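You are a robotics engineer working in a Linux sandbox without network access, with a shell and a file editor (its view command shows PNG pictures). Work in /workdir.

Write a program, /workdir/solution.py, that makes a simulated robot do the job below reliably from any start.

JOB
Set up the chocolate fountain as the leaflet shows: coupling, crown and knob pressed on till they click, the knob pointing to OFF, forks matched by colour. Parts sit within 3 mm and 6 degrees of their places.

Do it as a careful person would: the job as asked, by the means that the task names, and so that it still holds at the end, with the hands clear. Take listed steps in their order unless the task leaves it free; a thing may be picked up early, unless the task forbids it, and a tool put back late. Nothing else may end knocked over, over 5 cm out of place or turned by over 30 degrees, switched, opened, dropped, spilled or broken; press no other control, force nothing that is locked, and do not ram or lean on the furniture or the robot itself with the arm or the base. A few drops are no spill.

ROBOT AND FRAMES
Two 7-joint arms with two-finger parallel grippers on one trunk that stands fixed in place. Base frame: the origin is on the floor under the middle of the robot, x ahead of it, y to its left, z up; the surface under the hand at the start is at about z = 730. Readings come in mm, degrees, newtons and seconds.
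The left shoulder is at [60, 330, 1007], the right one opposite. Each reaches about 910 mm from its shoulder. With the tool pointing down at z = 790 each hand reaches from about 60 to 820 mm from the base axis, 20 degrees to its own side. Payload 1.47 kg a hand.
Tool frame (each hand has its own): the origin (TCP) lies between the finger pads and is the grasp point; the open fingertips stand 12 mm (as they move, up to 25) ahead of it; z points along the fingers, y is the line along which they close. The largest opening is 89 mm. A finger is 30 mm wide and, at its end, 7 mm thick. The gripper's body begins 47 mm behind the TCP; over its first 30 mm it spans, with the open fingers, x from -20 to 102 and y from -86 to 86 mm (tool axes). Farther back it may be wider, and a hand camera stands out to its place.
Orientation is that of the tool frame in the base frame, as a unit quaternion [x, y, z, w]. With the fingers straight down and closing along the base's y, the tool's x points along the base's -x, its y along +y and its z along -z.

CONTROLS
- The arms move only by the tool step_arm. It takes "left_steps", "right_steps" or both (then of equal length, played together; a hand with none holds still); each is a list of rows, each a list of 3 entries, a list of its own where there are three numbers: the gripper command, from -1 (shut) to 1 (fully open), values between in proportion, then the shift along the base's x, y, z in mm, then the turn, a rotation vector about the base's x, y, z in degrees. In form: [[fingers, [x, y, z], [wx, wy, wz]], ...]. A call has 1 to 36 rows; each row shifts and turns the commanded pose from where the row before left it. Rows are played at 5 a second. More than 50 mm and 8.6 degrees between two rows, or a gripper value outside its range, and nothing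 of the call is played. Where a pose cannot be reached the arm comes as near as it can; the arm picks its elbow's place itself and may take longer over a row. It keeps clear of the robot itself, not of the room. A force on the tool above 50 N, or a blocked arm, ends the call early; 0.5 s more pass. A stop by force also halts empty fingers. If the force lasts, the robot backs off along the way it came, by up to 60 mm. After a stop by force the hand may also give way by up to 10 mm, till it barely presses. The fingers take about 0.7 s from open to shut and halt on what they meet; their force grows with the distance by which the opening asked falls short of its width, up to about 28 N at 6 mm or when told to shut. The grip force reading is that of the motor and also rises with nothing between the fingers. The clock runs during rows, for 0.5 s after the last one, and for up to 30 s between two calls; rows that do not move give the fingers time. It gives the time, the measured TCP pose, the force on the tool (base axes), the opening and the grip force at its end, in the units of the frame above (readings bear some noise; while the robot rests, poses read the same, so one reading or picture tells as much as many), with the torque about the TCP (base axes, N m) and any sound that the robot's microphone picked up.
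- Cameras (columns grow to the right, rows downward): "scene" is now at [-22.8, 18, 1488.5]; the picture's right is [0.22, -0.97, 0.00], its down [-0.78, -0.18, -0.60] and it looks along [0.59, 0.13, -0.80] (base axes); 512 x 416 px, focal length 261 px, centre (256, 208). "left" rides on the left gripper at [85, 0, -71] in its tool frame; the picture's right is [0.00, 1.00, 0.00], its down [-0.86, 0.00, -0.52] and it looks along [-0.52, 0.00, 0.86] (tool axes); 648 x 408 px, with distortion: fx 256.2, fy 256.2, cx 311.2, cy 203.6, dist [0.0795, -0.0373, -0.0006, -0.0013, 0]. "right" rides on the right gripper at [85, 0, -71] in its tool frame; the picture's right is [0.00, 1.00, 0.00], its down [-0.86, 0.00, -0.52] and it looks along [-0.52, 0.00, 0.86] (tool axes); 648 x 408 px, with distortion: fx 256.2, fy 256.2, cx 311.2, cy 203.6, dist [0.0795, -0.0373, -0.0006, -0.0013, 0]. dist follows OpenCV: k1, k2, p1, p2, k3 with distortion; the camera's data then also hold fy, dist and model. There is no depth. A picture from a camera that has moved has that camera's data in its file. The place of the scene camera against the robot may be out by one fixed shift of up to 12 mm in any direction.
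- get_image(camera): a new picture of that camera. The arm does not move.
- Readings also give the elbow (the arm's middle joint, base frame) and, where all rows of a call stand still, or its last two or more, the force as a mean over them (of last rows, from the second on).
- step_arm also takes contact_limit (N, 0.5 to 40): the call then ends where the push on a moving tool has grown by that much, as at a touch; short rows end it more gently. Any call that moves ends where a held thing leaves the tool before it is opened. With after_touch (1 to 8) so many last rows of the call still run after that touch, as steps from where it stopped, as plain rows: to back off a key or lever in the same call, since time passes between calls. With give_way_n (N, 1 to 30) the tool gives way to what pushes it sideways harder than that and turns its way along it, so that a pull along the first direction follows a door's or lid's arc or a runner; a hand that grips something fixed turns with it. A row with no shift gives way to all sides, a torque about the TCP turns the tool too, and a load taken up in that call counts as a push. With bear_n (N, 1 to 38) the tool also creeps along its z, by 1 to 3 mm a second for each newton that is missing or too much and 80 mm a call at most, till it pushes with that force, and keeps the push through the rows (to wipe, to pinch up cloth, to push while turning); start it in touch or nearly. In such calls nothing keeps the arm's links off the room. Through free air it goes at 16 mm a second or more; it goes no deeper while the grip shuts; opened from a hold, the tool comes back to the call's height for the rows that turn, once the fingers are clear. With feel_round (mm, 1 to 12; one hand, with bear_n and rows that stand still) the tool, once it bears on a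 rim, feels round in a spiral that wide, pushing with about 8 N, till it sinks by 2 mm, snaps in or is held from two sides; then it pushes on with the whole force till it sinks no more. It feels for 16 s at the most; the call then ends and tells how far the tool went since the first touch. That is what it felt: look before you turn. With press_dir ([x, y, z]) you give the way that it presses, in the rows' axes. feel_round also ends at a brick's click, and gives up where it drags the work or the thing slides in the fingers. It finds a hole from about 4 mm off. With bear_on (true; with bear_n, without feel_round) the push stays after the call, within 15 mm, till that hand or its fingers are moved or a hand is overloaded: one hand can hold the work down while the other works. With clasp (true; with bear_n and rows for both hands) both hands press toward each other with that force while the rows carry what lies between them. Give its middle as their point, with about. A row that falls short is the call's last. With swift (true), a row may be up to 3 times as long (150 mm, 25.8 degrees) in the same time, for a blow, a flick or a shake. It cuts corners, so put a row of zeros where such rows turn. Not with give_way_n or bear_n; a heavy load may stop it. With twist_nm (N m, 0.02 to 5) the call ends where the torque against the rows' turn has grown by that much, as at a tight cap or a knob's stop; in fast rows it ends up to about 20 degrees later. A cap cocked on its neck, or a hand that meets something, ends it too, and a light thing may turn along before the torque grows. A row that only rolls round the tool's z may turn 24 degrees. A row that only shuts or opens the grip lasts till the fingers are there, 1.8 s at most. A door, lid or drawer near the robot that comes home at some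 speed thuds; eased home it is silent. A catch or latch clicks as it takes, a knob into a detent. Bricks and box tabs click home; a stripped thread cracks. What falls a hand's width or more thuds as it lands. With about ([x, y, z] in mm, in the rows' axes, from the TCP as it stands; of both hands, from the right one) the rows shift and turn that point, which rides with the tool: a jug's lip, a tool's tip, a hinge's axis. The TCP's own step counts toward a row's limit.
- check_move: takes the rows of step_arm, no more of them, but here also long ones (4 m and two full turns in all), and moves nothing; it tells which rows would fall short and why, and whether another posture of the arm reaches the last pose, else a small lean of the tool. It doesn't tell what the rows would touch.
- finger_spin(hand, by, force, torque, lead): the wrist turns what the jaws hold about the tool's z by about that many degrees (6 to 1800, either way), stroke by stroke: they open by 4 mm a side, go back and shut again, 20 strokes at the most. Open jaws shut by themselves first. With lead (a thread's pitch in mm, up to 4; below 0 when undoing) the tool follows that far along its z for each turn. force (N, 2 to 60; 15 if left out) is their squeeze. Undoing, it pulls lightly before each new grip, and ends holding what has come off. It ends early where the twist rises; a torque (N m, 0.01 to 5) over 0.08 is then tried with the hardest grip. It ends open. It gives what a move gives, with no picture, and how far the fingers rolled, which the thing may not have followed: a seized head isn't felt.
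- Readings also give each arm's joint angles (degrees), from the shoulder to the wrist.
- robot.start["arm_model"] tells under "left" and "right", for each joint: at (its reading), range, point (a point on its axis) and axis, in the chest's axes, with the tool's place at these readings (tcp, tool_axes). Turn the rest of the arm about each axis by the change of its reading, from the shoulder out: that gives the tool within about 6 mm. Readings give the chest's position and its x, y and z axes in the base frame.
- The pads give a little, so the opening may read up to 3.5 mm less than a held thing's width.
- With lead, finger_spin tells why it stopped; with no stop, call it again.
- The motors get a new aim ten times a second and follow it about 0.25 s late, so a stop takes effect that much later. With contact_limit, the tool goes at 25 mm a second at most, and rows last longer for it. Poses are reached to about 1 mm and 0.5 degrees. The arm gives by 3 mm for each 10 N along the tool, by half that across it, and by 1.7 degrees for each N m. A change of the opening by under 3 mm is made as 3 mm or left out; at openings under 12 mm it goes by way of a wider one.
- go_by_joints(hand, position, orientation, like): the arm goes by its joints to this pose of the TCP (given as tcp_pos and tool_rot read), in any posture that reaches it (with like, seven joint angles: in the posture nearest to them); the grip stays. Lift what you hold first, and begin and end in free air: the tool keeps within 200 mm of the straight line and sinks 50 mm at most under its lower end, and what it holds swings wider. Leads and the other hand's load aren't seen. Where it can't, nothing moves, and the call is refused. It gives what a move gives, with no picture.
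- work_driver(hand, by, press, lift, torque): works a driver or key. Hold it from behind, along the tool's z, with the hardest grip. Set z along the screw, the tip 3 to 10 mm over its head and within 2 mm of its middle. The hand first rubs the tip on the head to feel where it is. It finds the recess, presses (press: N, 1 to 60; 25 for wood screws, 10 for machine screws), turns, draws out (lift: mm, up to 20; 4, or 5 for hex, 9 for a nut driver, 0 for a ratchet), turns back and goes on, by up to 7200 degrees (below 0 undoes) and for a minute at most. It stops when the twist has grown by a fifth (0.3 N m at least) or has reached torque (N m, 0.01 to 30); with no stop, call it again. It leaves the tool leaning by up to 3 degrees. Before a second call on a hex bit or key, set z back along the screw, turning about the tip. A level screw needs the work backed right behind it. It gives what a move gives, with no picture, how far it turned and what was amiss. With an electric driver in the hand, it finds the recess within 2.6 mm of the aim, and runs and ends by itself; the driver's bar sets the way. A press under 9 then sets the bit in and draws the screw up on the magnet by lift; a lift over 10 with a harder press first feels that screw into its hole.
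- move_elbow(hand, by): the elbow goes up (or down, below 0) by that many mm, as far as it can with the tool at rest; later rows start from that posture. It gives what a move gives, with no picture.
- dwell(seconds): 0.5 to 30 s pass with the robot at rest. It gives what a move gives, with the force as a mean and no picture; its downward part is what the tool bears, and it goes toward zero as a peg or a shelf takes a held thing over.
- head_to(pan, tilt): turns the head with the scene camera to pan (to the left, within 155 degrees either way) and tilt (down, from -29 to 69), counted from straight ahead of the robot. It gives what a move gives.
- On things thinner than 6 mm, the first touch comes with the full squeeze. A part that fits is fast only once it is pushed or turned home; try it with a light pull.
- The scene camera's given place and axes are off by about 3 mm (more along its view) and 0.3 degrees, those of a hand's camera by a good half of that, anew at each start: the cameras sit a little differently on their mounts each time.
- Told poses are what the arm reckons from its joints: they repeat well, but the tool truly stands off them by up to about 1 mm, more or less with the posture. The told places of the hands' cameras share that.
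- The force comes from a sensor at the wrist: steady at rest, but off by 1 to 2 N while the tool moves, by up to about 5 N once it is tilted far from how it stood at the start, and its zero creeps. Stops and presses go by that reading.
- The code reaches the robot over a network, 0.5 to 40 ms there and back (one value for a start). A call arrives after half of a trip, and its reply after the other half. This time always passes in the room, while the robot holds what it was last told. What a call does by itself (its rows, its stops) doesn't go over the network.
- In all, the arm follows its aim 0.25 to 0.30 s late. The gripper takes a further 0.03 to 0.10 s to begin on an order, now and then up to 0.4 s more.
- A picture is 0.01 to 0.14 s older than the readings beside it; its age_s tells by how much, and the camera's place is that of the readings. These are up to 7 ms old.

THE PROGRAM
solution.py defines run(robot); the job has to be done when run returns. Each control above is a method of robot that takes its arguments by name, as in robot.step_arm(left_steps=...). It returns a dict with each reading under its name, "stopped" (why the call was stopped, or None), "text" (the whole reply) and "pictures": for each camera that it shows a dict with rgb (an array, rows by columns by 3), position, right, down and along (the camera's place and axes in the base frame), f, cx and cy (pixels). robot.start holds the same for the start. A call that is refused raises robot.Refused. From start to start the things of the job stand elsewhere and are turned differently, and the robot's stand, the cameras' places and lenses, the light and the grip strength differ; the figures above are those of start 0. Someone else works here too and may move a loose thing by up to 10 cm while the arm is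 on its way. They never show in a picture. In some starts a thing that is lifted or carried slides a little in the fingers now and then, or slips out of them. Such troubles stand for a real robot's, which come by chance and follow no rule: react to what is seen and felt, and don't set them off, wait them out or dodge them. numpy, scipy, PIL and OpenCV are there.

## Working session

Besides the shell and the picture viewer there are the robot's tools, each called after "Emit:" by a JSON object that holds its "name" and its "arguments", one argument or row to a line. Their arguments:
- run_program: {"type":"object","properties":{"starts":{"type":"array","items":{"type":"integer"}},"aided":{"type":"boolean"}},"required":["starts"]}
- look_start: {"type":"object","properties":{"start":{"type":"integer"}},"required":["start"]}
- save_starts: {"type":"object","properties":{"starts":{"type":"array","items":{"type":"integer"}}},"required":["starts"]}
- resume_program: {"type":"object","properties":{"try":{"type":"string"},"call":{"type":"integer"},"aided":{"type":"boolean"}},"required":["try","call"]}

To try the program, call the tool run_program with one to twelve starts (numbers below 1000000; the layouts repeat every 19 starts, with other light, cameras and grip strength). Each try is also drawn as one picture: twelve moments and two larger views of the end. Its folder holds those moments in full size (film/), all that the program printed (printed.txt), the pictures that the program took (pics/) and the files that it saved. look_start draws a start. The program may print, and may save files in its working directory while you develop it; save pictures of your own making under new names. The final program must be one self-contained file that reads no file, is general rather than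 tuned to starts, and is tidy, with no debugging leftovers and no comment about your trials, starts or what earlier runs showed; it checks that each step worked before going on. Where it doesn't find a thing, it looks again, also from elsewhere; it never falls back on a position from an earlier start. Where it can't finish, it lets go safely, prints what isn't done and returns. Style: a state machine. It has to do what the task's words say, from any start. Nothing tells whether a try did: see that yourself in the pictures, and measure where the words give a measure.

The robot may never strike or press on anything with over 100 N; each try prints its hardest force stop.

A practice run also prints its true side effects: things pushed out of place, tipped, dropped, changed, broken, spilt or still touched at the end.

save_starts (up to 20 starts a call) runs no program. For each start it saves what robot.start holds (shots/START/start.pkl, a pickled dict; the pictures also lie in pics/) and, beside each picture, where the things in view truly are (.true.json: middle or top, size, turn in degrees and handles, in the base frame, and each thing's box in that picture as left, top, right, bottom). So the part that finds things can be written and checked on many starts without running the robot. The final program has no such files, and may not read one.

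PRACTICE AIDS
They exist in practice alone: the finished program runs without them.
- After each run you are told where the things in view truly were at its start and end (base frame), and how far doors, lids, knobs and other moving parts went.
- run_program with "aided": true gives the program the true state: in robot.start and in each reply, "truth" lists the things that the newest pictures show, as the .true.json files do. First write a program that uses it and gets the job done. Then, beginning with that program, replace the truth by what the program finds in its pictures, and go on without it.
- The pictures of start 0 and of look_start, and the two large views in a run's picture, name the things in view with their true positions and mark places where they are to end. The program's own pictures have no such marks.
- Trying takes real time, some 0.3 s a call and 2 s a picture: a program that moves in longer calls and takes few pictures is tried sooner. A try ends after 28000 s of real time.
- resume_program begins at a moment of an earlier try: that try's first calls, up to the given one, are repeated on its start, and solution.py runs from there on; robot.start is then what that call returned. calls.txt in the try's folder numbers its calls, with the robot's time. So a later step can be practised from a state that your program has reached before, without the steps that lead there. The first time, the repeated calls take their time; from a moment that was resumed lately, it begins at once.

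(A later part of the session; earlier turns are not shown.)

```bash
cd /workdir; head -c 1500 runs/030_start55/printed.txt; sed -n '280,304p' runs/030_start55/calls.txt; tail -3 runs/030_start55/calls.txt; cat dev/hooks.py | head -150
```

```text
crown: stopped in row 9 (left hand): the held thing left the tool; the commanded pose is now the measured one
crown: no grasp leads to its place
crown: no grasp leads to its place
crown: no grasp leads to its place
crown: no grasp leads to its place
crown: no grasp leads to its place
crown: no grasp leads to its place
crown: no grasp leads to its place
crown: no grasp leads to its place
crown: no grasp leads to its place
crown: no grasp leads to its place
crown: no grasp leads to its place
crown: no grasp leads to its place
crown: no grasp leads to its place
Not done: crown, raspberries, marshmallows, green fork, blue fork, yellow fork, red fork
280 548.1 s step_arm
281 548.1 s check_move
282 548.1 s get_image
283 550.0 s step_arm
284 551.5 s step_arm
285 552.7 s step_arm
286 554.3 s step_arm
287 556.7 s step_arm
288 559.0 s step_arm
289 560.2 s step_arm
290 561.4 s step_arm
291 563.1 s step_arm
292 563.2 s get_image
293 564.8 s step_arm
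294 564.8 s get_image
295 566.4 s step_arm
296 566.5 s get_image
297 568.1 s step_arm
298 568.1 s get_image
299 573.8 s step_arm
300 574.6 s go_by_joints
301 578.4 s step_arm
302 579.4 s step_arm
303 579.4 s get_image
304 580.5 s step_arm
571 1299.6 s get_image
572 1333.4 s step_arm
573 1334.3 s go_by_joints


# ================================================================ DEV HOOKS (not part of the final program)
import pickle as _pk, time as _tm, traceback as _tb
np.set_printoptions(suppress=True, precision=1, linewidth=200)
_D = dict(n=0, job=None, truth=None, t0=_tm.time(), state='')
_NAME={'knob':'control knob','coupling':'drive coupling','basin':'fountain basin','auger':'fountain auger','tower':'fountain tower','crown':'fountain crown','raspberries':'cup of raspberries','marshmallows':'cup of marshmallows'}
_LOG = open('log.txt', 'w')
_print = print
def _log(*a): _print(*a, file=_LOG, flush=True)
def print(*a): _log('>>>', *a); _print(*a, flush=True)
class _Spy:
    def __init__(s, r): s._r = r; s.start = r.start; s.Refused = r.Refused; s.time = 0; s.calls = 0
    def __getattr__(s, name):
        f = getattr(s._r, name)
        def call(**k):
            s.calls += 1
            try: rep = f(**k)
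            except s._r.Refused as e: _log('   REFUSED', name, e); raise
            if name == 'get_image': _D['truth'] = rep.get('truth'); return rep
            s.time = rep.get('time', s.time)
            ex = [l for l in rep['text'].split('\n') if not l.startswith(('left_','right_','time','chest','head','left joints','right joints','stops so far','hardest'))]
            h = k.get('hand') or ('left' if 'left_steps' in k else 'right')
            opts = {a: b for a, b in k.items() if 'steps' not in a and a not in ('hand','position','orientation','like')}
            if h + '_tcp_pos' in rep:
                line = f"   #{s.calls} {s.time:.0f}s {name[:4]} {h[0]} {opts or ''} p{np.array(rep[h+'_tcp_pos'])} F{np.array(rep[h+'_wrist_force'])} o{rep[h+'_opening']} j{np.round(rep[h+'_joint angles']).astype(int).tolist()} {[e.replace('the force on the tool changed by as much as was asked; the commanded pose now lies on the row','TOUCH@').split('@')[0][:150] for e in ex] or ''}"
                if ex or opts: _log(line)
                _D['moves'].write(line + '\n'); _D['moves'].flush()
            else: _log('   ', name, rep['text'][:300])
            return rep
        return call
_shot = Arm.shot
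def _shot2(self):
    sh = _shot(self); j = _D['job']; _D['n'] += 1
    d = dict(sh[0]); d['rgb'] = cv2.imencode('.png', d['rgb'])[1]
    _pk.dump(dict(data=d, tool=(sh[1].p, sh[1].R), opening=sh[2], cal=(self.calibration.shift, self.calibration.warmth), side=self.side, truth=_D['truth'],
                  base=j.table.base and (j.table.base.p, j.table.base.R), boards=[(p.p, p.R) for _, p in j.table.boards], held=j.held and (j.held.p, j.held.R), goal=j.goal and (j.goal.p, j.goal.R),
                  parts=[(p.name, p.pose and (p.pose.p, p.pose.R), p.placed, p.seat) for p in j.table.parts], part=j.part and j.part.name),
             open(f"p{_D['n']:03d}_{(j.part.name if j.part else 'end').replace(' ','')[:6]}_{_D['state']}.pkl", 'wb'))
    return sh
Arm.shot = _shot2
def _err(part, pose):
    if pose is None: return 'None'
    c = pose(part.shape.middle); o = f'{c} t{pose.tilt:.1f}'
    T = [t for t in _D['truth'] or [] if t['name'] == _NAME.get(part.name, 'fondue fork' if 'fork' in part.name else part.name)]
    if T:
        t = min(T, key=lambda t: np.linalg.norm(c - t['centre'])); o += f" err{c - t['centre']} tt{t['tilt']}"
    return o
def _berr(b):
    T = [t for t in _D['truth'] or [] if t['name'] == 'fountain base']
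    return f'base{b.p} {heading(b.R[:,0]):.1f}' + (f" err{(b(BASE.middle)-T[0]['centre'])[:2]}" if T else '')
def _snapshot(j, state):
    e = lambda p: p and (p.p, p.R); t = j.table; pl = j.plan
    return dict(state=state, base=e(t.base), boards=[e(p) for _, p in t.boards], top=np.packbits(t.top), part=t.parts.index(j.part), arm=j.arm and j.arm.side,
                parts=[(e(p.pose), p.placed, p.seat, p.host and t.parts.index(p.host), p.ghosts) for p in t.parts],
                plan=pl and (pl.arm.side, e(pl.grasp.tool), pl.grasp.width, pl.grasp.short, e(pl.goal), pl.cost, pl.relay), poses={k: e(getattr(j, k)) for k in ('held', 'goal', 'origin')},
                plain={k: v for k, v in vars(j).items() if isinstance(v, (bool, int, float, np.ndarray, np.bool_)) or k == 'last_seen'},
                arms=[(a.calibration.shift, a.calibration.warmth, a.asked, [e(p) for p in a.shunned], a.posture, a.opening) for a in j.arms])
def _restore(j, d):
    P = lambda x: x and Pose(*x); t = j.table; arm = {a.side: a for a in j.arms}
    t.base = P(d['base']); t.boards = [(s, P(b)) for s, b in zip((FORK_BOARD, TIER_BOARD), d['boards'])]; t.top = np.unpackbits(d['top'])[:t.top.size].reshape(t.top.shape) > 0
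    for p, (pose, placed, seat, host, ghosts) in zip(t.parts, d['parts']): p.pose, p.placed, p.seat, p.host, p.ghosts = P(pose), placed, seat, host and t.parts[host], ghosts
    j.part = t.parts[d['part']]; j.arm = arm.get(d['arm']); vars(j).update(d['plain']); vars(j).update({k: P(v) for k, v in d['poses'].items()}); pl = d['plan']
    j.plan = pl and Plan(arm[pl[0]], Grasp(P(pl[1]), pl[2], 0, pl[3]), P(pl[4]), pl[5], pl[6])
    for a, (sh, w, asked, shun, q, o) in zip(j.arms, d['arms']): a.calibration, a.asked, a.shunned = Calibration(sh, w), asked, [P(x) for x in shun]
    return State[d['state'].upper()]
def _wrap(name):
    f = getattr(Job, name)
    def g(self, *a, **k):
        part = self.part
        if name in [s.name.lower() for s in State]:
            _D['state'] = name
            _pk.dump(_snapshot(self, name), open(f"s{_D['spy'].calls:03d}_{name}.pkl", 'wb'))
            _log(f"{name.upper()} {part and part.name} [#{_D['spy'].calls} p{_D['n']} {_D['spy'].time:.0f}s real {_tm.time()-_D['t0']:.0f}s]")
        goal, clicked = self.goal, self.clicked
        r = f(self, *a, **k)
        if name == 'survey':
            _log('  ', _berr(self.table.base), [p.p[:2] for _, p in self.table.boards], [a.calibration for a in self.arms])
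            _log('  ', '; '.join(f'{p.name} {p.pose(p.shape.middle).round().astype(int)} t{p.pose.tilt:.0f}' if p.pose else p.name + ' NONE' for p in self.table.parts if not p.placed))
        if name == 'search': _log('  ', _err(part, part.pose))
        if name == 'find' and r is State.PICK:
            pl = self.plan; a, b = part.pose @ pl.grasp.tool, pl.goal @ pl.grasp.tool
            _log('  ', _err(part, part.pose), f'plan {pl.arm.side} c{pl.cost:.1f} lean{np.degrees(np.arcsin(pl.grasp.tool.R[2,0])):.0f} az{heading(a.R[:,0]):.0f}>{heading(b.R[:,0]):.0f} short{pl.grasp.short:.1f}' + ('' if self.goal else f' RELAY to {pl.goal.p} t{pl.goal.tilt:.0f}'))
        if name == 'pick' and self.held: _log('  ', _err(part, part.pose), 'open', self.arm.opening, 'held', self.held(part.shape.middle), self.held.axis * 57.3)
        if name == 'take_aim': _log('   aim held', self.held(part.shape.middle), self.held.axis * 57.3, _err(part, self.arm.pose @ self.held), _berr(self.table.base))
        if name == 'height_left': _log(f'   left {r:.1f}')
        if name == 'check':
            T = _D['truth'] or []; b = self.table.base
            _log('   goal', _err(part, b @ goal), 'clicked', clicked, r, [(t['foot_top_z'], t['yaw']) for t in T if t['name'] == _NAME.get(part.name, part.name)])
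        return r
    setattr(Job, name, g)
for _n in [s.name.lower() for s in State if s is not State.DONE] + ['take_aim', 'height_left']: _wrap(_n)
def _logged(name):
    f = getattr(Table, name)
    def g(self, part, *a):
        t0 = _tm.time(); r = f(self, part, *a)
        if name != 'search' or _D['state'] != 'survey' or r[0] < .4: _log(f'   {name} {part.name} {r[0]:.2f}', _err(part, r[1]), f'{_tm.time()-t0:.0f}s')
        return r
    setattr(Table, name, g)
_logged('search'); _logged('recognise')
_refit = Table.refit_base
def _refit2(self, pictures, more):
    old = self.base; r = _refit(self, pictures, more)
    if not r: _log('   BASE MOVED', self.base.p - old.p, _berr(self.base))
    return r
Table.refit_base = _refit2
_on_seat = Table.on_seat
def _on_seat2(self, part, goal, picture):
    r = _on_seat(self, part, goal, picture)
    _log(f'   on_seat {r[0]:.2f} off{r[1](part.shape.middle) - goal(part.shape.middle)} t{r[1].tilt:.1f}')
    return r
Table.on_seat = _on_seat2
# fault injection: the fingers open for a moment somewhere on the way
_DROP = 0.0
_RESUME = ''
_play = Arm.play
def _play2(self, rows, **o):
    j = _D['job']
    if _DROP and j and j.held and not o and _D['state'] in ('pick', 'carry') and self.asked == 0:
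        left = _D['drops'].get(j.part.name, 1e9)
        if left < len(rows):
            del _D['drops'][j.part.name]
            if left: _play(self, rows[:left])
            _log(f'   INJECTED DROP of {j.part.name} at {(self.pose @ j.held).p}')
            self.asked = min(j.plan.grasp.width + 8, 89); _play(self, [(s * .5, w * .5) for s, w in rows[left:left + 2]] + [STILL]); self.grip(0)
            self.reply['stopped'] = 'injected drop'
            return False
        if left < 1e8: _D['drops'][j.part.name] -= len(rows)
    return _play(self, rows, **o)
Arm.play = _play2
_carry, _seat = Job.carry, Job.seat
_JOG = 0.0
def _carry2(self):
    by = _D['jogs'].pop(self.part.name, None)
    if by is not None:
        t = self.table; t.base = t.base.shifted(by); _log('   INJECTED BASE ERROR', by)
        for p in t.parts:
            if p.placed: p.pose = p.pose.shifted(by)
    if _DROP and self.part.name == 'knob' and _D.pop('askew', None): _D['goal'] = self.goal; self.goal = self.goal @ Pose(R=yaw(_D['by'])); _log('   INJECTED ASKEW', _D['by'])
    return _carry(self)
def _seat2(self):
    try: return _seat(self)
    finally: self.goal = _D.pop('goal', self.goal)
Job.carry, Job.seat = _carry2, _seat2
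def run(robot):
    _rng = np.random.default_rng(int(abs(robot.start['left_tcp_pos'][0] * 1000 + robot.start['right_tcp_pos'][1] * 10)))
    _D['drops'] = {p.name: int(_rng.integers(2, 32)) for p in parts_of_leaflet() if _rng.random() < _DROP}
    _D['askew'], _D['by'] = 'knob' not in _D['drops'], _rng.choice([-7, -5, 5, 7])
    _D['jogs'] = {p.name: yaw(_rng.uniform(0, 360))[0] * _rng.uniform(15, 100) for p in parts_of_leaflet() if _rng.random() < _JOG and p.name != 'knob'}
    _log('drops', _D['drops'], 'jogs', _D['jogs'])
```

Emit:
{"name": "resume_program", "arguments": {
  "try": "030_start55",
  "call": 317,
  "aided": true
}}

```text
start 55: the program ran to its end; ended at 1143 s after 522 calls; force stops 0; side effects: none; picture: runs/031_start55/film.png
truly, at the start (base frame, mm): fountain base middle [512.0, 168.0, 766.0], turned -89.0 degrees; fountain basin middle [562.0, 440.0, 759.0], turned -90.0 degrees; fountain auger middle [550.0, -240.0, 796.0], turned -90.0 degrees; fountain tower middle [739.0, -274.0, 793.0], turned 58.0 degrees; large tier middle [635.0, -90.0, 753.0], turned -90.0 degrees; middle tier middle [502.0, -80.0, 753.0], turned -90.0 degrees; small tier middle [398.0, -197.0, 753.0], turned 94.0 degrees; cup of raspberries middle [420.0, 454.0, 761.0], turned -24.0 degrees; cup of marshmallows middle [575.0, 583.0, 761.0], turned -61.0 degrees; fondue fork middle [679.0, 442.0, 801.0], turned -90.0 degrees; fondue fork middle [679.0, 554.0, 801.0], turned -90.0 degrees; fondue fork middle [679.0, 386.0, 801.0], turned -90.0 degrees; fondue fork middle [679.0, 498.0, 801.0], turned -90.0 degrees; drive coupling middle [371.0, -60.0, 739.0], turned 128.0 degrees; fountain crown middle [607.0, -204.0, 749.0], turned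 119.0 degrees; control knob middle [428.0, -125.0, 749.0], turned -90.0 degrees
truly, at the end (base frame, mm): fountain base middle [512.0, 168.0, 766.0], turned -89.0 degrees; fountain basin middle [535.0, 169.0, 809.0], turned -89.0 degrees; fountain auger middle [535.0, 169.0, 860.0], turned -90.0 degrees; fountain tower middle [535.0, 169.0, 857.0], turned 56.0 degrees; large tier middle [535.0, 169.0, 840.0], turned -93.0 degrees; middle tier middle [535.0, 168.0, 868.0], turned -89.0 degrees; small tier middle [535.0, 169.0, 896.0], turned 95.0 degrees; cup of raspberries middle [420.0, 454.0, 761.0], turned -24.0 degrees; cup of marshmallows middle [575.0, 583.0, 761.0], turned -61.0 degrees; fondue fork middle [679.0, 442.0, 801.0], turned -90.0 degrees; fondue fork middle [679.0, 554.0, 801.0], turned -90.0 degrees; fondue fork middle [679.0, 386.0, 801.0], turned -90.0 degrees; fondue fork middle [679.0, 498.0, 801.0], turned -90.0 degrees; drive coupling middle [534.0, 168.0, 804.0], turned 114.0 degrees; fountain crown middle [510.0, 5.0, 751.0], turned -15.0 degrees; control knob middle [441.0, 167.0, 759.0], turned -90.0 degrees
 no identity
crown: zero-size array to reduction operation minimum which has no identity
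crown: zero-size array to reduction operation minimum which has no identity
crown: zero-size array to reduction operation minimum which has no identity
crown: zero-size array to reduction operation minimum which has no identity
crown: zero-size array to reduction operation minimum which has no identity
crown: zero-size array to reduction operation minimum which has no identity
crown: zero-size array to reduction operation minimum which has no identity
crown: zero-size array to reduction operation minimum which has no identity
crown: zero-size array to reduction operation minimum which has no identity
crown: zero-size array to reduction operation minimum which has no identity
crown: zero-size array to reduction operation minimum which has no identity
crown: zero-size array to reduction operation minimum which has no identity
crown: zero-size array to reduction operation minimum which has no identity
crown: zero-size array to reduction operation minimum which has no identity
crown: zero-size array to reduction operation minimum which has no identity
crown: zero-size array to reduction operation minimum which has no identity
crown: zero-size array to reduction operation minimum which has no identity
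crown: zero-size array to reduction operation minimum which has no identity
crown: zero-size array to reduction operation minimum which has no identity
crown: zero-size array to reduction operation minimum which has no identity
crown: zero-size array to reduction operation minimum which has no identity
crown: zero-size array to reduction operation minimum which has no identity
crown: zero-size array to reduction operation minimum which has no identity
crown: zero-size array to reduction operation minimum which has no identity
crown: zero-size array to reduction operation minimum which has no identity
crown: zero-size array to reduction operation minimum which has no identity
crown: zero-size array to reduction operation minimum which has no identity
crown: zero-size array to reduction operation minimum which has no identity
crown: zero-size array to reduction operation minimum which has no identity
crown: zero-size array to reduction operation minimum which has no identity
Not done: knob, coupling, basin, auger, tower, large tier, middle tier, small tier, crown, raspberries, marshmallows, green fork, blue fork, yellow fork, red fork
END robot 1144s real 1474s calls 522 pics 0
```

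```bash
cd /workdir; head -40 runs/031_start55/log.txt | cut -c1-260; tail -22 dev/hooks.py; cat src/c_table.py
```

```text
drops {} jogs {}
['stopped', 'text', 'time', 'left_tcp_pos', 'left_tool_rot', 'left_wrist_force', 'left_ft_torque', 'left_opening', 'left_gripper_force', 'left_joint angles', 'left_elbow', 'right_tcp_pos', 'right_tool_rot', 'right_wrist_force', 'right_ft_torque', 'right_openin
SURVEY crown [#0 p0 0s real 953s]
>>> crown: zero-size array to reduction operation minimum which has no identity
SURVEY crown [#4 p0 638s real 959s]
>>> crown: zero-size array to reduction operation minimum which has no identity
SURVEY crown [#6 p0 640s real 962s]
>>> crown: zero-size array to reduction operation minimum which has no identity
SURVEY crown [#8 p0 642s real 964s]
>>> crown: zero-size array to reduction operation minimum which has no identity
SURVEY crown [#10 p0 644s real 966s]
>>> crown: zero-size array to reduction operation minimum which has no identity
SURVEY crown [#12 p0 646s real 968s]
>>> crown: zero-size array to reduction operation minimum which has no identity
SURVEY crown [#14 p0 648s real 970s]
>>> crown: zero-size array to reduction operation minimum which has no identity
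SURVEY crown [#16 p0 650s real 973s]
>>> crown: zero-size array to reduction operation minimum which has no identity
SURVEY crown [#18 p0 652s real 975s]
>>> crown: zero-size array to reduction operation minimum which has no identity
SURVEY crown [#20 p0 654s real 977s]
>>> crown: zero-size array to reduction operation minimum which has no identity
SURVEY crown [#22 p0 656s real 979s]
>>> crown: zero-size array to reduction operation minimum which has no identity
SURVEY crown [#24 p0 658s real 981s]
>>> crown: zero-size array to reduction operation minimum which has no identity
SURVEY crown [#26 p0 660s real 983s]
>>> crown: zero-size array to reduction operation minimum which has no identity
SURVEY crown [#28 p0 662s real 986s]
>>> crown: zero-size array to reduction operation minimum which has no identity
SURVEY crown [#30 p0 664s real 988s]
>>> crown: zero-size array to reduction operation minimum which has no identity
SURVEY crown [#32 p0 666s real 991s]
>>> crown: zero-size array to reduction operation minimum which has no identity
SURVEY crown [#34 p0 668s real 993s]
>>> crown: zero-size array to reduction operation minimum which has no identity
SURVEY crown [#36 p0 669s real 995s]
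>>> crown: zero-size array to reduction operation minimum which has no identity
SURVEY crown [#38 p0 671s real 997s]
>>> crown: zero-size array to reduction operation minimum which has no identity
def run(robot):
    _rng = np.random.default_rng(int(abs(robot.start['left_tcp_pos'][0] * 1000 + robot.start['right_tcp_pos'][1] * 10)))
    _D['drops'] = {p.name: int(_rng.integers(2, 32)) for p in parts_of_leaflet() if _rng.random() < _DROP}
    _D['askew'], _D['by'] = 'knob' not in _D['drops'], _rng.choice([-7, -5, 5, 7])
    _D['jogs'] = {p.name: yaw(_rng.uniform(0, 360))[0] * _rng.uniform(15, 100) for p in parts_of_leaflet() if _rng.random() < _JOG and p.name != 'knob'}
    _log('drops', _D['drops'], 'jogs', _D['jogs'])
    _D['moves'] = open('moves.txt', 'w'); _D['spy'] = spy = _Spy(robot)
    if _RESUME:
        folder, name, _D['stop'] = (_RESUME + ':').split(':')[:3]; now = spy.start; spy.start = _pk.load(open(f'/workdir/runs/{folder}/first.pkl', 'rb'))
    _pk.dump({k: v for k, v in spy.start.items() if k != 'pictures'}, open('first.pkl', 'wb'))
    _D['job'] = job = Job(spy)
    if _RESUME:
        d = _pk.load(open(f'/workdir/runs/{folder}/{name}.pkl', 'rb')); first = _restore(job, d); spy.calls = int(name[1:4])
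        for a in job.arms: a.reply = now if 'left_tcp_pos' in now else robot.dwell(seconds=.5)
        def once(): del job.survey; return first
        job.survey = once
        if _D['stop']:
            nxt = job.next_part
            job.next_part = lambda: State.DONE if job.part.name.startswith(_D['stop']) and job.part.placed else nxt()
    try: job.run()
    except Exception: print(_tb.format_exc()[-700:])
    print(f"END robot {spy.time:.0f}s real {_tm.time()-_D['t0']:.0f}s calls {spy.calls} pics {_D['n']}")
# ---------------------------------------------------------------- what stands on the table

def perched(shape, pose, others):
    """Whether a tipped shape seems to lie on other things, where a gleam can pass for it."""
    places = pose(shape.middle) + corners(*[[-0.6, 0, 0.6]] * 2, [0]) * shape.radius
    under = (other.tops(at, places).max() for other, at in others if other is not FORK_BOARD)
    return pose.tilt > 10 and any(level > TABLE + 25 for level in under)


class Table:
    """What is known of the table: its bare wood, the base, the boards and the parts."""

    AREA = ((150, -750), (1000, 850))
    CERTAIN, PLAIN, SURE, PROBABLE, LIKELY = 0.6, 0.45, 0.4, 0.3, 0.15

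    def __init__(self):
        self.parts = parts_of_leaflet()
        self.base, self.boards = None, []
        self.doubtful = False    # whether things may have been pushed about since the last survey
        low, high = self.AREA
        x, y = np.meshgrid(np.arange(low[0], high[0], GRID), np.arange(low[1], high[1], GRID), indexing="ij")
        self.grid = np.dstack([x, y, np.full(x.shape, TABLE)])
        self.top = np.ones(x.shape, bool)

    def fixtures(self):
        return [(BASE, self.base), *self.boards]

    def things(self, without=None):
        """Shapes and poses of all that is known, except one part."""
        return self.fixtures() + [(part.shape, part.pose) for part in self.parts if part.pose and part is not without]

    @cached_property
    def leaflet(self):
        """The pose of the leaflet, which leans back behind the boards."""
        return Pose(np.mean([pose.p for _, pose in self.boards], axis=0) + [170, 0, 0], pitch(35))

    def obstacles(self, without=None):
        return self.things(without) + [(LEAFLET, self.leaflet)]

    def waiting(self):
        """The parts that aren't on yet and whose seat is free, in the leaflet's order."""
        return [part for part in self.parts if not part.placed and all(other.host is not part for other in self.parts)]

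    def floor(self, places):
        """The level of the table, board or base plate under each place."""
        levels = np.full(places.shape[:-1], TABLE)
        for shape, pose in self.fixtures():
            slab = shape.members[0][0]
            over = np.all(np.abs(pose.local(places) - slab.middle)[..., :2] < slab.half[:2], axis=-1)
            levels[over] = TABLE + slab.high[2]
        return levels

    def inland(self, margin):
        """For each place of the grid, whether the table goes on this far all round it."""
        return box_sum(~self.top, margin) == 0

    def find_fixtures(self, pictures):
        """Finds the base and the boards, and where there is wood; tells whether all were found."""
        rating, base = find_base(pictures)
        if rating < 0.3:
            return False
        found = [(BASE, base)]
        for shape in (FORK_BOARD, TIER_BOARD):
            _, board = best(*((rating + forks_over(pose, pictures) * (shape is FORK_BOARD), pose)
                              for rating, pose in find_board(shape, pictures, self.AREA)
                              if rating > 0.3 and all(np.linalg.norm(pose.p - other.p) > 220 for _, other in found)))
            if not board:
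                return False
            found.append((shape, board))
        self.base, self.boards = base, found[1:]
        self.match_forks(pictures)
        bare = (plan_view(pictures, "wood", self.grid + 5 * UP)[0] < 0.5).astype(np.uint8)
        self.top = cv2.morphologyEx(bare, cv2.MORPH_OPEN, np.ones((int(125 / GRID) | 1,) * 2)) == 0
        self.top |= box_sum(self.floor(self.grid) > TABLE, 30) > 0.5
        self.top &= (np.abs(self.grid - self.leaflet.p - [150, 0, 0])[..., :2] > [150, 225]).any(-1)
        return True

    def riders(self):
        """The shapes of the parts that are on, and their places in the base's frame."""
        return [(part.shape, self.base.local(part.pose.p)) for part in self.parts if part.placed]

    def base_near(self, guess, pictures, more):
        """The rating and pose of the base as it best fits pictures in which more things stand in front of it."""
        others = more + [(shape, guess @ Pose(place)) for shape, place in self.riders()]
        pose = fit(BASE, guess, pictures, (4, 4, 1.5, 0.1, 0.1, 2), others=others)
        return edge_support(BASE, pose, pictures, others), pose

    def refit_base(self, pictures, more):
        """Measures the base anew, looking further if it isn't certainly there; tells whether it has stayed."""
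        old = self.base
        rating, base = self.base_near(old, pictures, more)
        if rating < self.CERTAIN:
            whole = Group((BASE, (0, 0, 0)), *self.riders())
            nearest = min(pictures, key=lambda picture: np.linalg.norm(picture.eye - old.p))
            rivals = [self.base_near(guess, pictures, more) for guess in moved_poses(whole, old, nearest, more, 3)]
            rating, base = best((rating, base), *(rival for rival in rivals if rival[0] > 1.2 * rating))
        if rating > self.PROBABLE:
            self.base = base
        for part in self.parts:
            if part.placed:
                part.pose = self.base @ old.inverse() @ part.pose
        stayed = rating > self.PROBABLE and np.linalg.norm(base.p - old.p) < 8
        self.doubtful |= not stayed
        return stayed

    def review(self, pictures, without):
        """Measures the base and the boards anew; forgets the loose parts, except one, that have left their places."""
        self.refit_base(pictures, [])
        for k, (shape, old) in enumerate(self.boards):
            rivals = find_board(shape, pictures, (old.p - 120, old.p + 120))
            self.boards[k] = shape, best((1.2 * edge_support(shape, old, pictures), old), *rivals)[1]
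        for part in self.parts:
            if part.pose and not part.placed and part is not without:
                rating, pose = self.match(part, part.pose, pictures)
                part.pose = pose if rating > self.PROBABLE else None
        self.doubtful = False

    def on_seat(self, part, goal, picture):
        """The rating and pose of a part that sits at its goal, leans in its tube or has stopped on the way down."""
        others, guesses, matches = self.things(part), [(1.0, goal)], []
        if part.shape is FORK:
            guesses += [(1.0, goal.turned(turn(yaw(a)[0], 3.5), goal.p + 20 * UP)) for a in range(0, 360, 60)]
        else:
            guesses += [(0.85, goal.shifted(UP * min(part.travel, 14) * share)) for share in (0.5, 1)]
        for bonus, guess in guesses:
            pose = fit(part.shape, guess, [picture], (4, 4, 1.5, 3, 3, 0.01), others=others)
            matches.append((bonus * likeness(part, pose, [picture], others), pose))
        return best(*matches)

    def match_forks(self, pictures):
        """Gives each fork the tube whose ring has its colour."""
        ring = np.array([yaw(a)[0] for a in range(0, 360, 30)]) * 7.5
        rings = self.base(np.array([ring + (*tube, 70) for tube in TUBES]))
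        shares = np.array([plan_view(pictures, colour, rings)[0].mean(1) for colour in FORK_COLOURS])
        order = max(permutations(range(len(TUBES))), key=lambda order: shares[range(len(order)), order].sum())
        for part in self.parts:
            if part.shape is FORK:
                part.seat = (*TUBES[order[FORK_COLOURS.index(part.colour)]], 20)

    def tops(self, without):
        """The level of the highest thing over each place of the grid; a fork stands in its rack, not on it."""
        tops = self.floor(self.grid)
        for shape, pose in self.things(without):
            if shape not in (FORK_BOARD, TIER_BOARD, FORK):
                near = np.linalg.norm((self.grid - pose(shape.middle))[..., :2], axis=-1) < shape.reach
                tops[near] = np.maximum(tops[near], shape.tops(pose, self.grid[near]))
        return tops

    def free_spots(self, part):
        """Level places with room all round, those nearest to the middle of the robot's reach first."""
        ground = self.grid[::6, ::6][self.inland(90)[::6, ::6]]
        around = self.floor(ground[:, None] + corners(*[[-1, 0, 1]] * 2, [0]) * (part.shape.reach + 12))
        ground[:, 2] = around.max(1)
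        off_peg = np.linalg.norm(ground - self.boards[1][1](PEG), axis=1) > part.shape.reach + 15
        ground = ground[(np.ptp(around, axis=1) == 0) & off_peg]
        room = np.min([shape.distance(pose.local(ground + 25 * UP)) for shape, pose in self.obstacles(part)
                       if shape is not TIER_BOARD], axis=0)
        away = np.linalg.norm(ground[:, :2] - (460, part.pose.p[1] / 2), axis=1)
        rating = np.minimum(room - part.shape.reach, 70) - away / 5
        return ground[peaks((rating + 1000) * (room > part.shape.reach + 15), ground, 90, 4)]

    def ways_out(self, part):
        """A few level shifts that take a part away from what hems it in, the best first."""
        points = part.pose(part.shape.skin[0][::2])
        higher = np.clip(self.tops(part) - points[:, 2].min() - 4, 0, 30) + 60 * ~self.inland(25)
        hemmed, options = cv2.blur(higher, (int(70 / GRID) | 1,) * 2), []
        for azimuth in range(0, 360, 15):
            shifts = np.outer(np.arange(0, 161, 8), (self.base.R @ yaw(azimuth))[:, 0] * [1, 1, 0])
            moved = points + shifts[:, None] + 2 * UP
            sunk = np.any([shape.distance(pose.local(moved)) < 0 for shape, pose in self.obstacles(part)], 0).mean(1)
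            cells = np.clip((moved[..., :2] - self.AREA[0]) / GRID, 0, np.subtract(hemmed.shape, 1)).astype(int)
            costs = hemmed[cells[..., 0], cells[..., 1]].mean(1) + np.linalg.norm(shifts, axis=1) / 150
            gains = (costs[0] - costs) * np.cumprod(sunk < sunk[0] + 0.02)
            options.append((gains.max(), shifts[gains.argmax()]))
        gains, shifts = map(np.array, zip(*options))
        return shifts[peaks(gains, unit(shifts), 0.7, 4)]

    def search(self, part, pictures, where):
        """The rating and pose of the best match for a part that rests over the marked places of the grid."""
        shape, tops = part.shape, self.tops(part)
        coloured = np.zeros(tops.shape, bool)
        for rise in (min(shape.radius, shape.height / 2), shape.height - 3):
            colour, seen = plan_view(pictures, part.colour, self.grid * [1, 1, 0] + (tops + rise)[..., None] * UP)
            coloured |= box_sum(colour, 0.7 * shape.radius) > 0.25 * box_sum(seen, 0.7 * shape.radius) + 0.1
        poses = resting_poses(shape, tops, np.argwhere(where & coloured & self.inland(12)))
        poses[:, :2] = poses[:, :2] * GRID + self.AREA[0]
        guesses = Finder(part, pictures, self.things(part)).likeliest(poses, 5)
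        return best(*(self.match(part, guess, pictures) for guess in guesses))

    def around(self, place, radius):
        return np.linalg.norm((self.grid - place)[..., :2], axis=-1) < radius

    def untried(self, part):
        """All places but those where the last close looks didn't show the part."""
        return ~np.any([~self.top, *(self.around(ghost, 20) for ghost in part.ghosts[-2:])], axis=0)

    def possible(self, part, pose):
        """1, or less for a pose at the table's very edge or sunk into what is under it; a cup may stand in a well."""
        if not self.inland(12)[self.around(pose(part.shape.middle), GRID)].any():
            return 0.5
        points = pose(part.shape.rims[0])
        sunk = (self.floor(points[:, None] + corners([-9, 9], [-9, 9], [0])).min(1) - points[:, 2]).max()
        return 1.0 if part.shape is CUP else 1 - 0.4 * ramp(sunk, 2.5, 5)

    def match(self, part, guess, pictures):
        """The rating and pose of the part as it best fits the pictures near a guess."""
        middle = guess(part.shape.middle)
        others = [(shape, pose) for shape, pose in self.things(part)
                  if np.linalg.norm(pose(shape.middle) - middle) < shape.reach + 150 and shape is not TIER_BOARD]
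        pictures = [picture for picture in pictures if picture.shows(guess(part.shape.skin[0][::20])).mean() > 0.4]
        pictures = sorted(pictures, key=lambda picture: np.linalg.norm(picture.eye - middle))[:4]
        feet = middle + corners(*[[-1, 0, 1]] * 2, [0]) * part.shape.radius
        if part.shape is FORK and guess.tilt >= 10:
            guess = along_handle(part, fit(FORK, guess, pictures, FREE, others=others), pictures, others)
            feet = guess(np.outer([0, *HANDLE], UP))
        levels = np.unique(self.floor(feet))
        rating, pose = best(*((bonus * self.possible(part, pose) * likeness(part, pose, pictures, others), pose)
                              for bonus, pose in settle(part.shape, guess, pictures, others, levels)))
        rating *= 0.5 + 0.5 * surround_support(part.shape, pose, pictures, others)
        return rating * (ramp(rating, 0.3, 0.5) if perched(part.shape, pose, others) else 1), pose

    def recognise(self, part, pictures):
        """The rating and pose of a part in close pictures of where it should be; it may have been moved."""
        place = part.middle
        found = best(self.match(part, part.pose, pictures), self.search(part, pictures, self.around(place, 25)))
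        if found[0] > self.SURE:
            return found
        return best(found, self.search(part, pictures, self.around(place, 130) & self.untried(part)))

    def find_parts(self, pictures):
        """Looks for the parts whose place isn't known, the plainest to see first."""
        order = ("basin", "raspberries", "marshmallows", "tier", "fork", "knob", "auger", "crown", "tower", "coupling")
        for part in (part for word in order for part in self.parts if word in part.name and not part.pose):
            bare, untried = self.tops(part) <= TABLE + BOARD_HEIGHT, self.untried(part)
            rating, pose = self.search(part, pictures, untried & bare)
            if rating < self.SURE:
                rating, pose = best((rating, pose), self.search(part, pictures, untried & ~bare))
            part.pose = pose if rating > self.LIKELY else None
```

```bash
cd /workdir; cat src/d_arm.py; cat runs/031_start55/moves.txt | head -8 | cut -c1-250
```

```text
# ---------------------------------------------------------------- the arms

OPEN = 89.0
STILL = (np.zeros(3), np.zeros(3))
CAMERA_DOWN = 31.0               # the lean at which the hand camera looks straight down


class StepFailed(Exception):
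    """A step didn't go as planned."""


class OutOfReach(StepFailed):
    """The arm has no way to where it should go."""


class BaseMoved(StepFailed):
    """The base isn't where it was last seen."""


def tool_axes(azimuth, lean):
    """Fingers down with the camera toward the azimuth, then leaning that way."""
    return yaw(azimuth) @ pitch(-lean) @ np.diag([1.0, -1.0, -1.0])


def looking_at(place, azimuth, lean, distance, offset=(0, 0)):
    """The tool's pose for a picture of a place from this distance, with the camera moved ahead and aside."""
    R = tool_axes(azimuth, lean)
    return Pose(place + R @ (pitch(-CAMERA_DOWN) @ [*offset, -distance] - CAMERA), R)


def balls(*groups):
    """Rows of x, y, z and radius, mirrored across the tool's y."""
    half = np.vstack([np.c_[centres, np.full(len(centres), radius)] for centres, radius in groups])
    return np.unique(np.vstack([half, half * [1, -1, 1, 1]]) + 0.0, axis=0)


def finger_balls(opening):
    gap, tip = opening / 2, fingertip(opening)
    return balls((corners([-11.5, -4, 4, 11.5], [gap + 3.6], tip - np.array([3.6, 11, 21, 33])), 3.6),
                 (corners([-4, 4], [gap + 7.5], tip - np.array([12, 24, 36])), 5.5),
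                 (corners([-8, 8], [gap + 10], [tip - 48]), 9),
                 (corners([0], [0.8 * gap + 30], [tip - 62]), 12), (corners([0], [0.6 * gap + 48], [tip - 77]), 12))


BODY = balls((corners([-10, 10], [0, 19, 38], [-58]), 12), (corners([-9, 9], [0, 32], [-80]), 21),
             (corners([-8, 8], [25], [-110]), 28), (corners([0], [10], [-145, -185]), 45),
             (corners([0], [0], [-245]), 65), (corners([-42], [6], [-92, -113]), 17),
             (np.array([[92, 0, -82]]), 21), (np.array([[70, 0, -98], [52, 0, -110]]), 11))


def part_balls(part):
    """Balls along a part's axis that wrap it, or rings of small ones if it is wide."""
    shape = part.shape
    if shape.radius > 30:
        rims = shape.rims[0]
        return np.c_[rims, np.full(len(rims), 2.0)][::5]
    levels = np.linspace(-part.sag, shape.height, int(shape.height / 10) + 2)
    ring = np.array([yaw(a)[0] for a in range(0, 360, 45)]) * shape.radius
    return np.array([[*point[:2], level, 2.0] for level in levels for point in ring])


def loaded_balls(part, held, opening):
    """The balls of the fingers and of the part that they hold, in the tool's frame."""
    carried = part_balls(part)
    return np.vstack([finger_balls(opening), np.c_[held(carried[:, :3]), carried[:, 3]]])


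def placed_balls(poses, rows):
    centres = np.array([pose(rows[:, :3]) for pose in poses])
    return centres, np.broadcast_to(rows[:, 3], centres.shape[:2])


def clearance(centres, radii, things, floor=TABLE):
    """For each row of balls, the least gap to the floor and the things, up to 30 mm."""
    gaps = np.minimum(centres[..., 2] - radii - floor, 30)
    low, high = centres.min((0, 1)), centres.max((0, 1))
    for shape, pose in things:
        middle = pose(shape.middle)
        if np.linalg.norm(np.clip(middle, low, high) - middle) > shape.reach + radii.max() + 30:
            continue
        near = np.linalg.norm(centres - middle, axis=-1) < shape.reach + radii + 30
        if near.any():
            gaps[near] = np.minimum(gaps[near], shape.distance(pose.local(centres[near])) - radii[near])
    return gaps.min(-1)


def free_to_open(pose, way, things):
    """The first pose along a way from this one in which the fingers have room at any opening."""
    poses = [pose.shifted(way * by) for by in range(0, 200, 8)]
    fingers = np.vstack([finger_balls(opening) for opening in (0, 30, 60, OPEN)])
    return poses[np.argmax(clearance(*placed_balls(poses, fingers), things) > 10)]


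def between(start, end, shares):
    rotation = Rotation.from_matrix(end.R @ start.R.T).as_rotvec()
    turns = Rotation.from_rotvec(np.outer(shares, rotation)).as_matrix()
    return [Pose(start.p + share * (end.p - start.p), R @ start.R) for share, R in zip(shares, turns)]


def steps_along(waypoints):
    """Poses at most 25 mm and 6 degrees apart on the straight ways between waypoints."""
    poses = [waypoints[0]]
    for start, end in zip(waypoints, waypoints[1:]):
        count = int(max(np.linalg.norm(end.p - start.p) / 25, degrees_apart(start, end) / 6)) + 1
        poses += between(start, end, np.arange(1, count + 1) / count)
    return poses


def degrees_apart(a, b):
    return np.degrees(np.arccos(np.clip((np.trace(a.R.T @ b.R) - 1) / 2, -1, 1)))


def rows_between(start, end, shares):
    spin = Rotation.from_matrix(end.R @ start.R.T).as_rotvec(degrees=True)
    return [((end.p - start.p) * share, spin * share) for share in shares]


class Chain:
    """The joints of an arm, which follow the tool by the least change. Methods take a stack of postures."""

    def __init__(self, model, chest, tool):
        self.at, self.limits, self.tool = np.array(model["at"]), np.array(model["range"]), tool
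        self.points, self.axes = chest(model["point"]), unit(model["axis"]) @ chest.R.T

    def forward(self, postures):
        """The joints' points and axes, and the tool's place and axes."""
        spins = (postures - self.at)[..., None] * self.axes
        turns = Rotation.from_rotvec(spins.reshape(-1, 3), degrees=True).as_matrix().reshape(-1, 7, 3, 3)
        R, shift, points, axes = np.tile(np.eye(3), (len(postures), 1, 1)), 0.0, [], []
        for k in range(7):
            points.append(R @ self.points[k] + shift)
            axes.append(R @ self.axes[k])
            R = R @ turns[:, k]
            shift = points[k] - R @ self.points[k]
        return np.stack(points, 1), np.stack(axes, 1), R @ self.tool.p + shift, R @ self.tool.R

    def change(self, postures, pose):
        """The least change of the joints that takes the tool toward a pose."""
        points, axes, p, R = self.forward(postures)
        gain = np.concatenate([np.cross(axes, p[:, None] - points) / 1000, axes], -1)
        miss = np.hstack([(pose.p - p) / 1000, Rotation.from_matrix(pose.R @ R.transpose(0, 2, 1)).as_rotvec()])
        pull = np.linalg.solve(gain.transpose(0, 2, 1) @ gain + 2e-5 * np.eye(6), miss[..., None])
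        return np.clip(np.degrees(gain @ pull)[..., 0], -40, 40)

    def postures_at(self, pose):
        """A spread of the postures that put the tool at a pose."""
        postures = np.random.default_rng(0).uniform(*(0.8 * self.limits.T), (400, 7))
        for _ in range(40):
            change = self.change(postures, pose)
            postures = (postures + change + 170) % 360 - 170
        margins = np.abs(postures[..., None] - self.limits).min((1, 2))
        margins *= (np.abs(change).max(1) < 0.1) & (np.clip(postures, *self.limits.T) == postures).all(1)
        return postures[peaks(margins, postures, 18, 60)]

    def effort(self, postures, waypoints, things):
        """For each posture, a cost of following the waypoints from it; infinite where that can't be done."""
        track = [postures]
        for pose in steps_along(waypoints):
            track.append(track[-1] + self.change(track[-1], pose))
        track = np.array(track)
        speed = np.abs(np.diff(track, axis=0)).max((0, 2))
        margin = np.minimum(track - self.limits[:, 0], self.limits[:, 1] - track).min((0, 2))
        joints = self.forward(track.reshape(-1, 7))[0]
        elbow, wrist = joints[:, 3], joints[:, 5]
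        forearm = elbow[:, None] + np.linspace(0, 1, 5)[:, None] * (wrist - elbow)[:, None]
        room = clearance(forearm, np.full(forearm.shape[:2], 60.0), things).reshape(len(track), -1).min(0)
        height = (elbow[:, 2] - self.points[0, 2]).reshape(len(track), -1).min(0)
        inward = np.hypot(elbow[:, 0], elbow[:, 1]).reshape(len(track), -1).min(0)
        cost = (4 * ramp(margin, 30, 4) ** 2 + 10 * ramp(speed, 12, 35) + 4 * ramp(room, 30, 5)
                + 2 * ramp(height, 120, -60) + 4 * ramp(inward, 240, 140))
        return np.where((margin > 4) & (speed < 35) & (room > 5), cost, np.inf)


class Arm:
    """One arm with its hand and camera."""

    LONGEST, WRIST_BACK, WRIST_ASIDE = 649.0, 247.0, 76.0
    SWING_HEIGHT = 980.0

    def __init__(self, robot, side):
        self.robot, self.side, self.reply = robot, side, robot.start
        chest = Pose(robot.start["chest position"], np.array(robot.start["chest axes"]).T)
        self.chain = Chain(robot.start["arm_model"][side], chest, self.pose)
        self.shoulder = self.chain.points[0]
        self.home = looking_at(np.array([520, 1.45 * self.shoulder[1], TABLE]), 0, CAMERA_DOWN, 430)
        self.home_postures = self.chain.postures_at(self.home)
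        self.other_arm = np.array([self.shoulder, self.wrists([self.home])[0][0], self.home.p]) * [1, -1, 1]
        self.calibration, self.asked = Calibration(), OPEN
        self.clicked = self.crashed = False
        self.shunned = []        # poses that it has failed to reach

    def reading(self, name):
        return np.array(self.reply[f"{self.side}_{name}"], float)

    @property
    def pose(self):
        return Pose(self.reading("tcp_pos"), Rotation.from_quat(self.reading("tool_rot")).as_matrix())

    @property
    def posture(self):
        return self.reading("joint angles")

    @property
    def opening(self):
        return float(self.reading("opening"))

    def heard(self, sound):
        return bool(re.search(f"^heard.*({sound})", self.reply["text"], re.MULTILINE))

    def wrists(self, poses):
        """For each pose of the tool, where the wrist is and how far the last joint is from its middle."""
        toward = np.array([pose.local(self.shoulder) for pose in poses])
        aside = self.WRIST_ASIDE * unit(toward * [1, 1, 0]) - self.WRIST_BACK * UP
        return np.array([pose(w) for pose, w in zip(poses, aside)]), np.degrees(np.arctan2(toward[:, 1], -toward[:, 0]))

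    def strain(self, poses):
        """For each pose, a cost that grows toward the limits of the arm and is infinite past them."""
        wrists, roll = self.wrists(poses)
        spare = self.LONGEST - np.linalg.norm(wrists - self.shoulder, axis=1)
        bend = np.array([angle_between(w - self.shoulder, pose.axis) for pose, w in zip(poses, wrists)])
        hands = np.array([wrists, [pose.p for pose in poses]])
        apart = np.linalg.norm(hands[:, :, None] - self.other_arm, axis=-1).min((0, 2))
        cost = (roll / 100) ** 4 + 3 * (ramp(spare, 70, 10) ** 2 + ramp(spare, 360, 430) + ramp(bend, 110, 135)
                                        + ramp(apart, 300, 230))
        for shunned in self.shunned:
            cost += [4 * (np.linalg.norm(pose.p - shunned.p) < 100 and degrees_apart(pose, shunned) < 25)
                     for pose in poses]
        in_reach = (spare > 10) & (spare < 430) & (np.abs(roll) < 150) & (bend < 135) & (apart > 230)
        return np.where(in_reach, cost, np.inf)

    def effort(self, waypoints, things):
        """What it costs the joints, as they stand, to follow these waypoints."""
        return self.chain.effort(self.posture[None], waypoints, things)[0]

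    def body_balls(self, poses):
        """The balls of the hand's body and of the forearm."""
        centres, radii = placed_balls(poses, BODY)
        wrists = self.wrists(poses)[0]
        forearm = wrists[:, None] + unit(self.shoulder - wrists)[:, None] * np.array([0, 80, 160])[:, None]
        return np.hstack([centres, forearm]), np.hstack([radii, np.full(forearm.shape[:2], 60.0)])

    def room(self, poses, things, extra):
        """For each pose, the least gap between the things and the arm with some more balls on the tool."""
        return np.minimum(clearance(*self.body_balls(poses), things), clearance(*placed_balls(poses, extra), things))

    def roomiest(self, poses, costs, things, extra, gap):
        """The cost and the pose of the cheapest of these poses that is in reach and clear of the things."""
        costs = costs + self.strain(poses) + np.where(self.room(poses, things, extra) > gap, 0, np.inf)
        return costs.min(), poses[costs.argmin()]

    def viewpoint(self, place, distance, offset, things):
        """The cost and the pose of the best view of a place from above, some way off it."""
        options = corners([0, -30, 30, -60, 60], [CAMERA_DOWN, 15, 0, 45], [0, 30, 60, 100, 150])
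        bearing = heading(place - self.shoulder)
        poses = [looking_at(place, bearing + by, lean, distance + more, offset) for by, lean, more in options]
        costs = np.abs(options - [0, CAMERA_DOWN, 0]) @ [1 / 60, 1 / 30, 1 / 40]
        return self.roomiest(poses, costs, things, finger_balls(OPEN), 20)

    def steps(self, rows):
        fingers = self.asked / (OPEN / 2) - 1
        return {f"{self.side}_steps": [[fingers, [*map(float, shift)], [*map(float, spin)]] for shift, spin in rows]}

    def play(self, rows, **options):
        """Plays shifts and turns of the tool; tells whether all of them were played."""
        for first in range(0, len(rows), 36):
            self.reply = self.robot.step_arm(**self.steps(rows[first:first + 36]), **options)
            self.clicked |= self.heard("snap|click")
            self.crashed |= self.heard("crash")
            if self.reply["stopped"]:
                return False
        return True

    def grip(self, opening):
        self.asked = opening
        self.play([STILL] * 2)

    def try_move(self, goal, pace=48.0):
        """Goes straight to a pose, easing in and out; tells whether it came to rest there."""
        start = self.pose
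        count = int(1.45 * max(np.linalg.norm(goal.p - start.p) / pace, degrees_apart(start, goal) / 8.2)) + 1
        shares = 1 - 0.4 * np.cos(2 * np.pi * (np.arange(count) + 0.5) / count)
        if not self.play([*rows_between(start, goal, shares / shares.sum()), STILL]):
            raise StepFailed(self.reply["stopped"])
        return np.linalg.norm(self.pose.p - goal.p) < 6 and degrees_apart(self.pose, goal) < 3

    def move(self, goal, pace=48.0):
        if not self.try_move(goal, pace):
            raise StepFailed(f"the {self.side} arm fell short of its pose")

    def rise(self, height, pace=48.0):
        if self.pose.p[2] < height - 2:
            self.try_move(self.pose.shifted(UP * (height - self.pose.p[2])), pace)

    def feel(self, goal, force, pace):
        """Goes slowly toward a pose till the push grows by the force; tells whether it got there."""
        start, self.clicked = self.pose, False
        count = int(max(np.linalg.norm(goal.p - start.p) / pace, degrees_apart(start, goal) / 2)) + 1
        played = self.play(rows_between(start, goal, [1 / count] * count), contact_limit=force)
        given = self.pose.p - goal.p
        if played and np.linalg.norm(given) > 2:
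            self.play([(given / 2, np.zeros(3))] * 2)
        return played and np.linalg.norm(given) <= 2

    def swing_home(self, then, things):
        """Goes home by the joints, through free air, into a posture that suits the waypoints after it."""
        way, orientation = [self.home, *then], Rotation.from_matrix(self.home.R).as_quat().tolist()
        costs = self.chain.effort(self.home_postures, way, things)
        order = np.argsort(costs + np.abs(self.home_postures - self.posture).max(1) / 150)
        for k in order[:min(np.isfinite(costs).sum(), 8)]:
            with suppress(self.robot.Refused):
                self.reply = self.robot.go_by_joints(hand=self.side, position=self.home.p.tolist(),
                                                     orientation=orientation, like=self.home_postures[k].tolist())
                if self.effort(way, things) < costs[k] + 2:
                    return

    def level_path(self, start, end):
        """The middle pose and the poses of a path on which the last joint turns the way that it can."""
        options = []
        for about in (0, 180):
            middle = between(start, end, [0.5])[0]
            middle = middle.turned(yaw(about), middle.p)
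            path = between(start, middle, np.linspace(0, 1, 12)) + between(middle, end, np.linspace(0, 1, 12))
            options.append((np.abs(self.wrists(path)[1]).max() + about / 18, [middle] if about else [], path))
        return min(options, key=lambda option: option[0])[1:]

    def route(self, start, goal, things, extra):
        """Waypoints from one pose to another that pass over the things as low as is safe."""
        near = np.linalg.norm((start.p - goal.p)[:2]) < 80
        gap = np.clip(self.room([start, goal], things, extra).min() - 2, 5, 20) if near else 20
        for height in min(start.p[2], goal.p[2]) + np.arange(0, 450, 15):
            first, last = (pose.shifted(UP * max(height - pose.p[2], 0)) for pose in (start, goal))
            vias, path = self.level_path(first, last)
            if self.room(path, things, extra).min() >= gap:
                break
        return [start, first, *vias, last, goal]

    def from_home(self, waypoints, things, extra):
        """The way from home along these waypoints, and what it costs in the best posture."""
        way = [*self.route(self.home, waypoints[0], things, extra), *waypoints[1:]]
        return way, self.chain.effort(self.home_postures, way, things).min()

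    def follow(self, waypoints, pace=48.0):
        """Goes along waypoints as far as it can; tells whether it reached the last."""
        return all(self.try_move(end, pace) for start, end in zip(waypoints, waypoints[1:])
                   if np.linalg.norm(end.p - start.p) > 0.01 or degrees_apart(start, end) > 0.01)

    def confirm(self, waypoints):
        """Asks the robot whether the arm, as it stands, can go along these waypoints."""
        rows = [rows_between(start, end, [1])[0] for start, end in zip([self.pose, *waypoints], waypoints)]
        if "fall short" in self.robot.check_move(**self.steps(rows))["text"]:
            self.shunned += [waypoints[0], waypoints[-1]]
            raise OutOfReach(f"the {self.side} arm can't take it all the way")

    def go_home(self, things, extra, then):
        """Goes home and there takes a posture that suits the waypoints after it."""
        if np.isinf(self.effort(self.route(self.pose, self.home, things, extra), things)):
            self.rise(self.home.p[2])
        if not self.follow(self.route(self.pose, self.home, things, extra)):
            self.rise(self.home.p[2])
        if self.pose.p[2] > self.SWING_HEIGHT:
            self.swing_home(then, things)

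    def travel(self, goal, things, extra, then, loaded):
        """Goes to a pose in a posture that also suits the waypoints after it; an empty hand may go by way of home."""
        route = self.route(self.pose, goal, things, extra)
        cost = self.effort([*route, *then], things)
        if cost > 2 and not loaded:
            anew, least = self.from_home([goal, *then], things, extra)
            if least + 2 < cost:
                self.go_home(things, extra, anew)
                route = self.route(self.pose, goal, things, extra)
                cost = self.effort([*route, *then], things)
        if not np.isfinite(cost) or not self.follow(route, 32 if loaded else 48):
            self.shunned += [goal, *then[-1:]]
            raise OutOfReach(f"the {self.side} arm can't get there")

    def shot(self):
        return self.robot.get_image(camera=self.side)["pictures"][self.side], self.pose, self.opening

    def look(self):
        return Picture(*self.shot(), self.calibration)


   #1 634s step l  p[449.4  54.3 821.1] F[ 0.  -0.1  0.4] o88.8 j[-27, 44, 80, 130, -86, 72, 127] 
   #2 636s step l  p[ 449.3   54.4 1070.2] F[0.  0.3 0.3] o88.8 j[-44, 37, 115, 113, -63, 92, 104] 
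   #3 637s step r  p[ 483.6 -477.9 1055.6] F[-0.3 -0.3  0.3] o88.8 j[-11, -27, -11, 139, 10, 39, -29] 
   #4 638s step r  p[ 483.6 -478.1 1070.6] F[-0.3  0.1  0. ] o88.8 j[-12, -27, -10, 137, 10, 41, -28] 
   #5 639s step l  p[ 449.4   54.3 1070.1] F[-0.1  0.3  0.3] o88.8 j[-44, 37, 115, 113, -63, 92, 104] 
   #6 640s step r  p[ 483.6 -478.1 1070.4] F[-0.2  0.3  0. ] o88.8 j[-12, -27, -10, 137, 10, 41, -28] 
   #7 641s step l  p[ 449.4   54.3 1070.1] F[0.  0.3 0.3] o88.8 j[-44, 37, 115, 113, -63, 92, 104] 
   #8 642s step r  p[ 483.6 -478.1 1070.4] F[-0.2  0.   0.3] o88.8 j[-12, -27, -10, 137, 10, 41, -28] 
```

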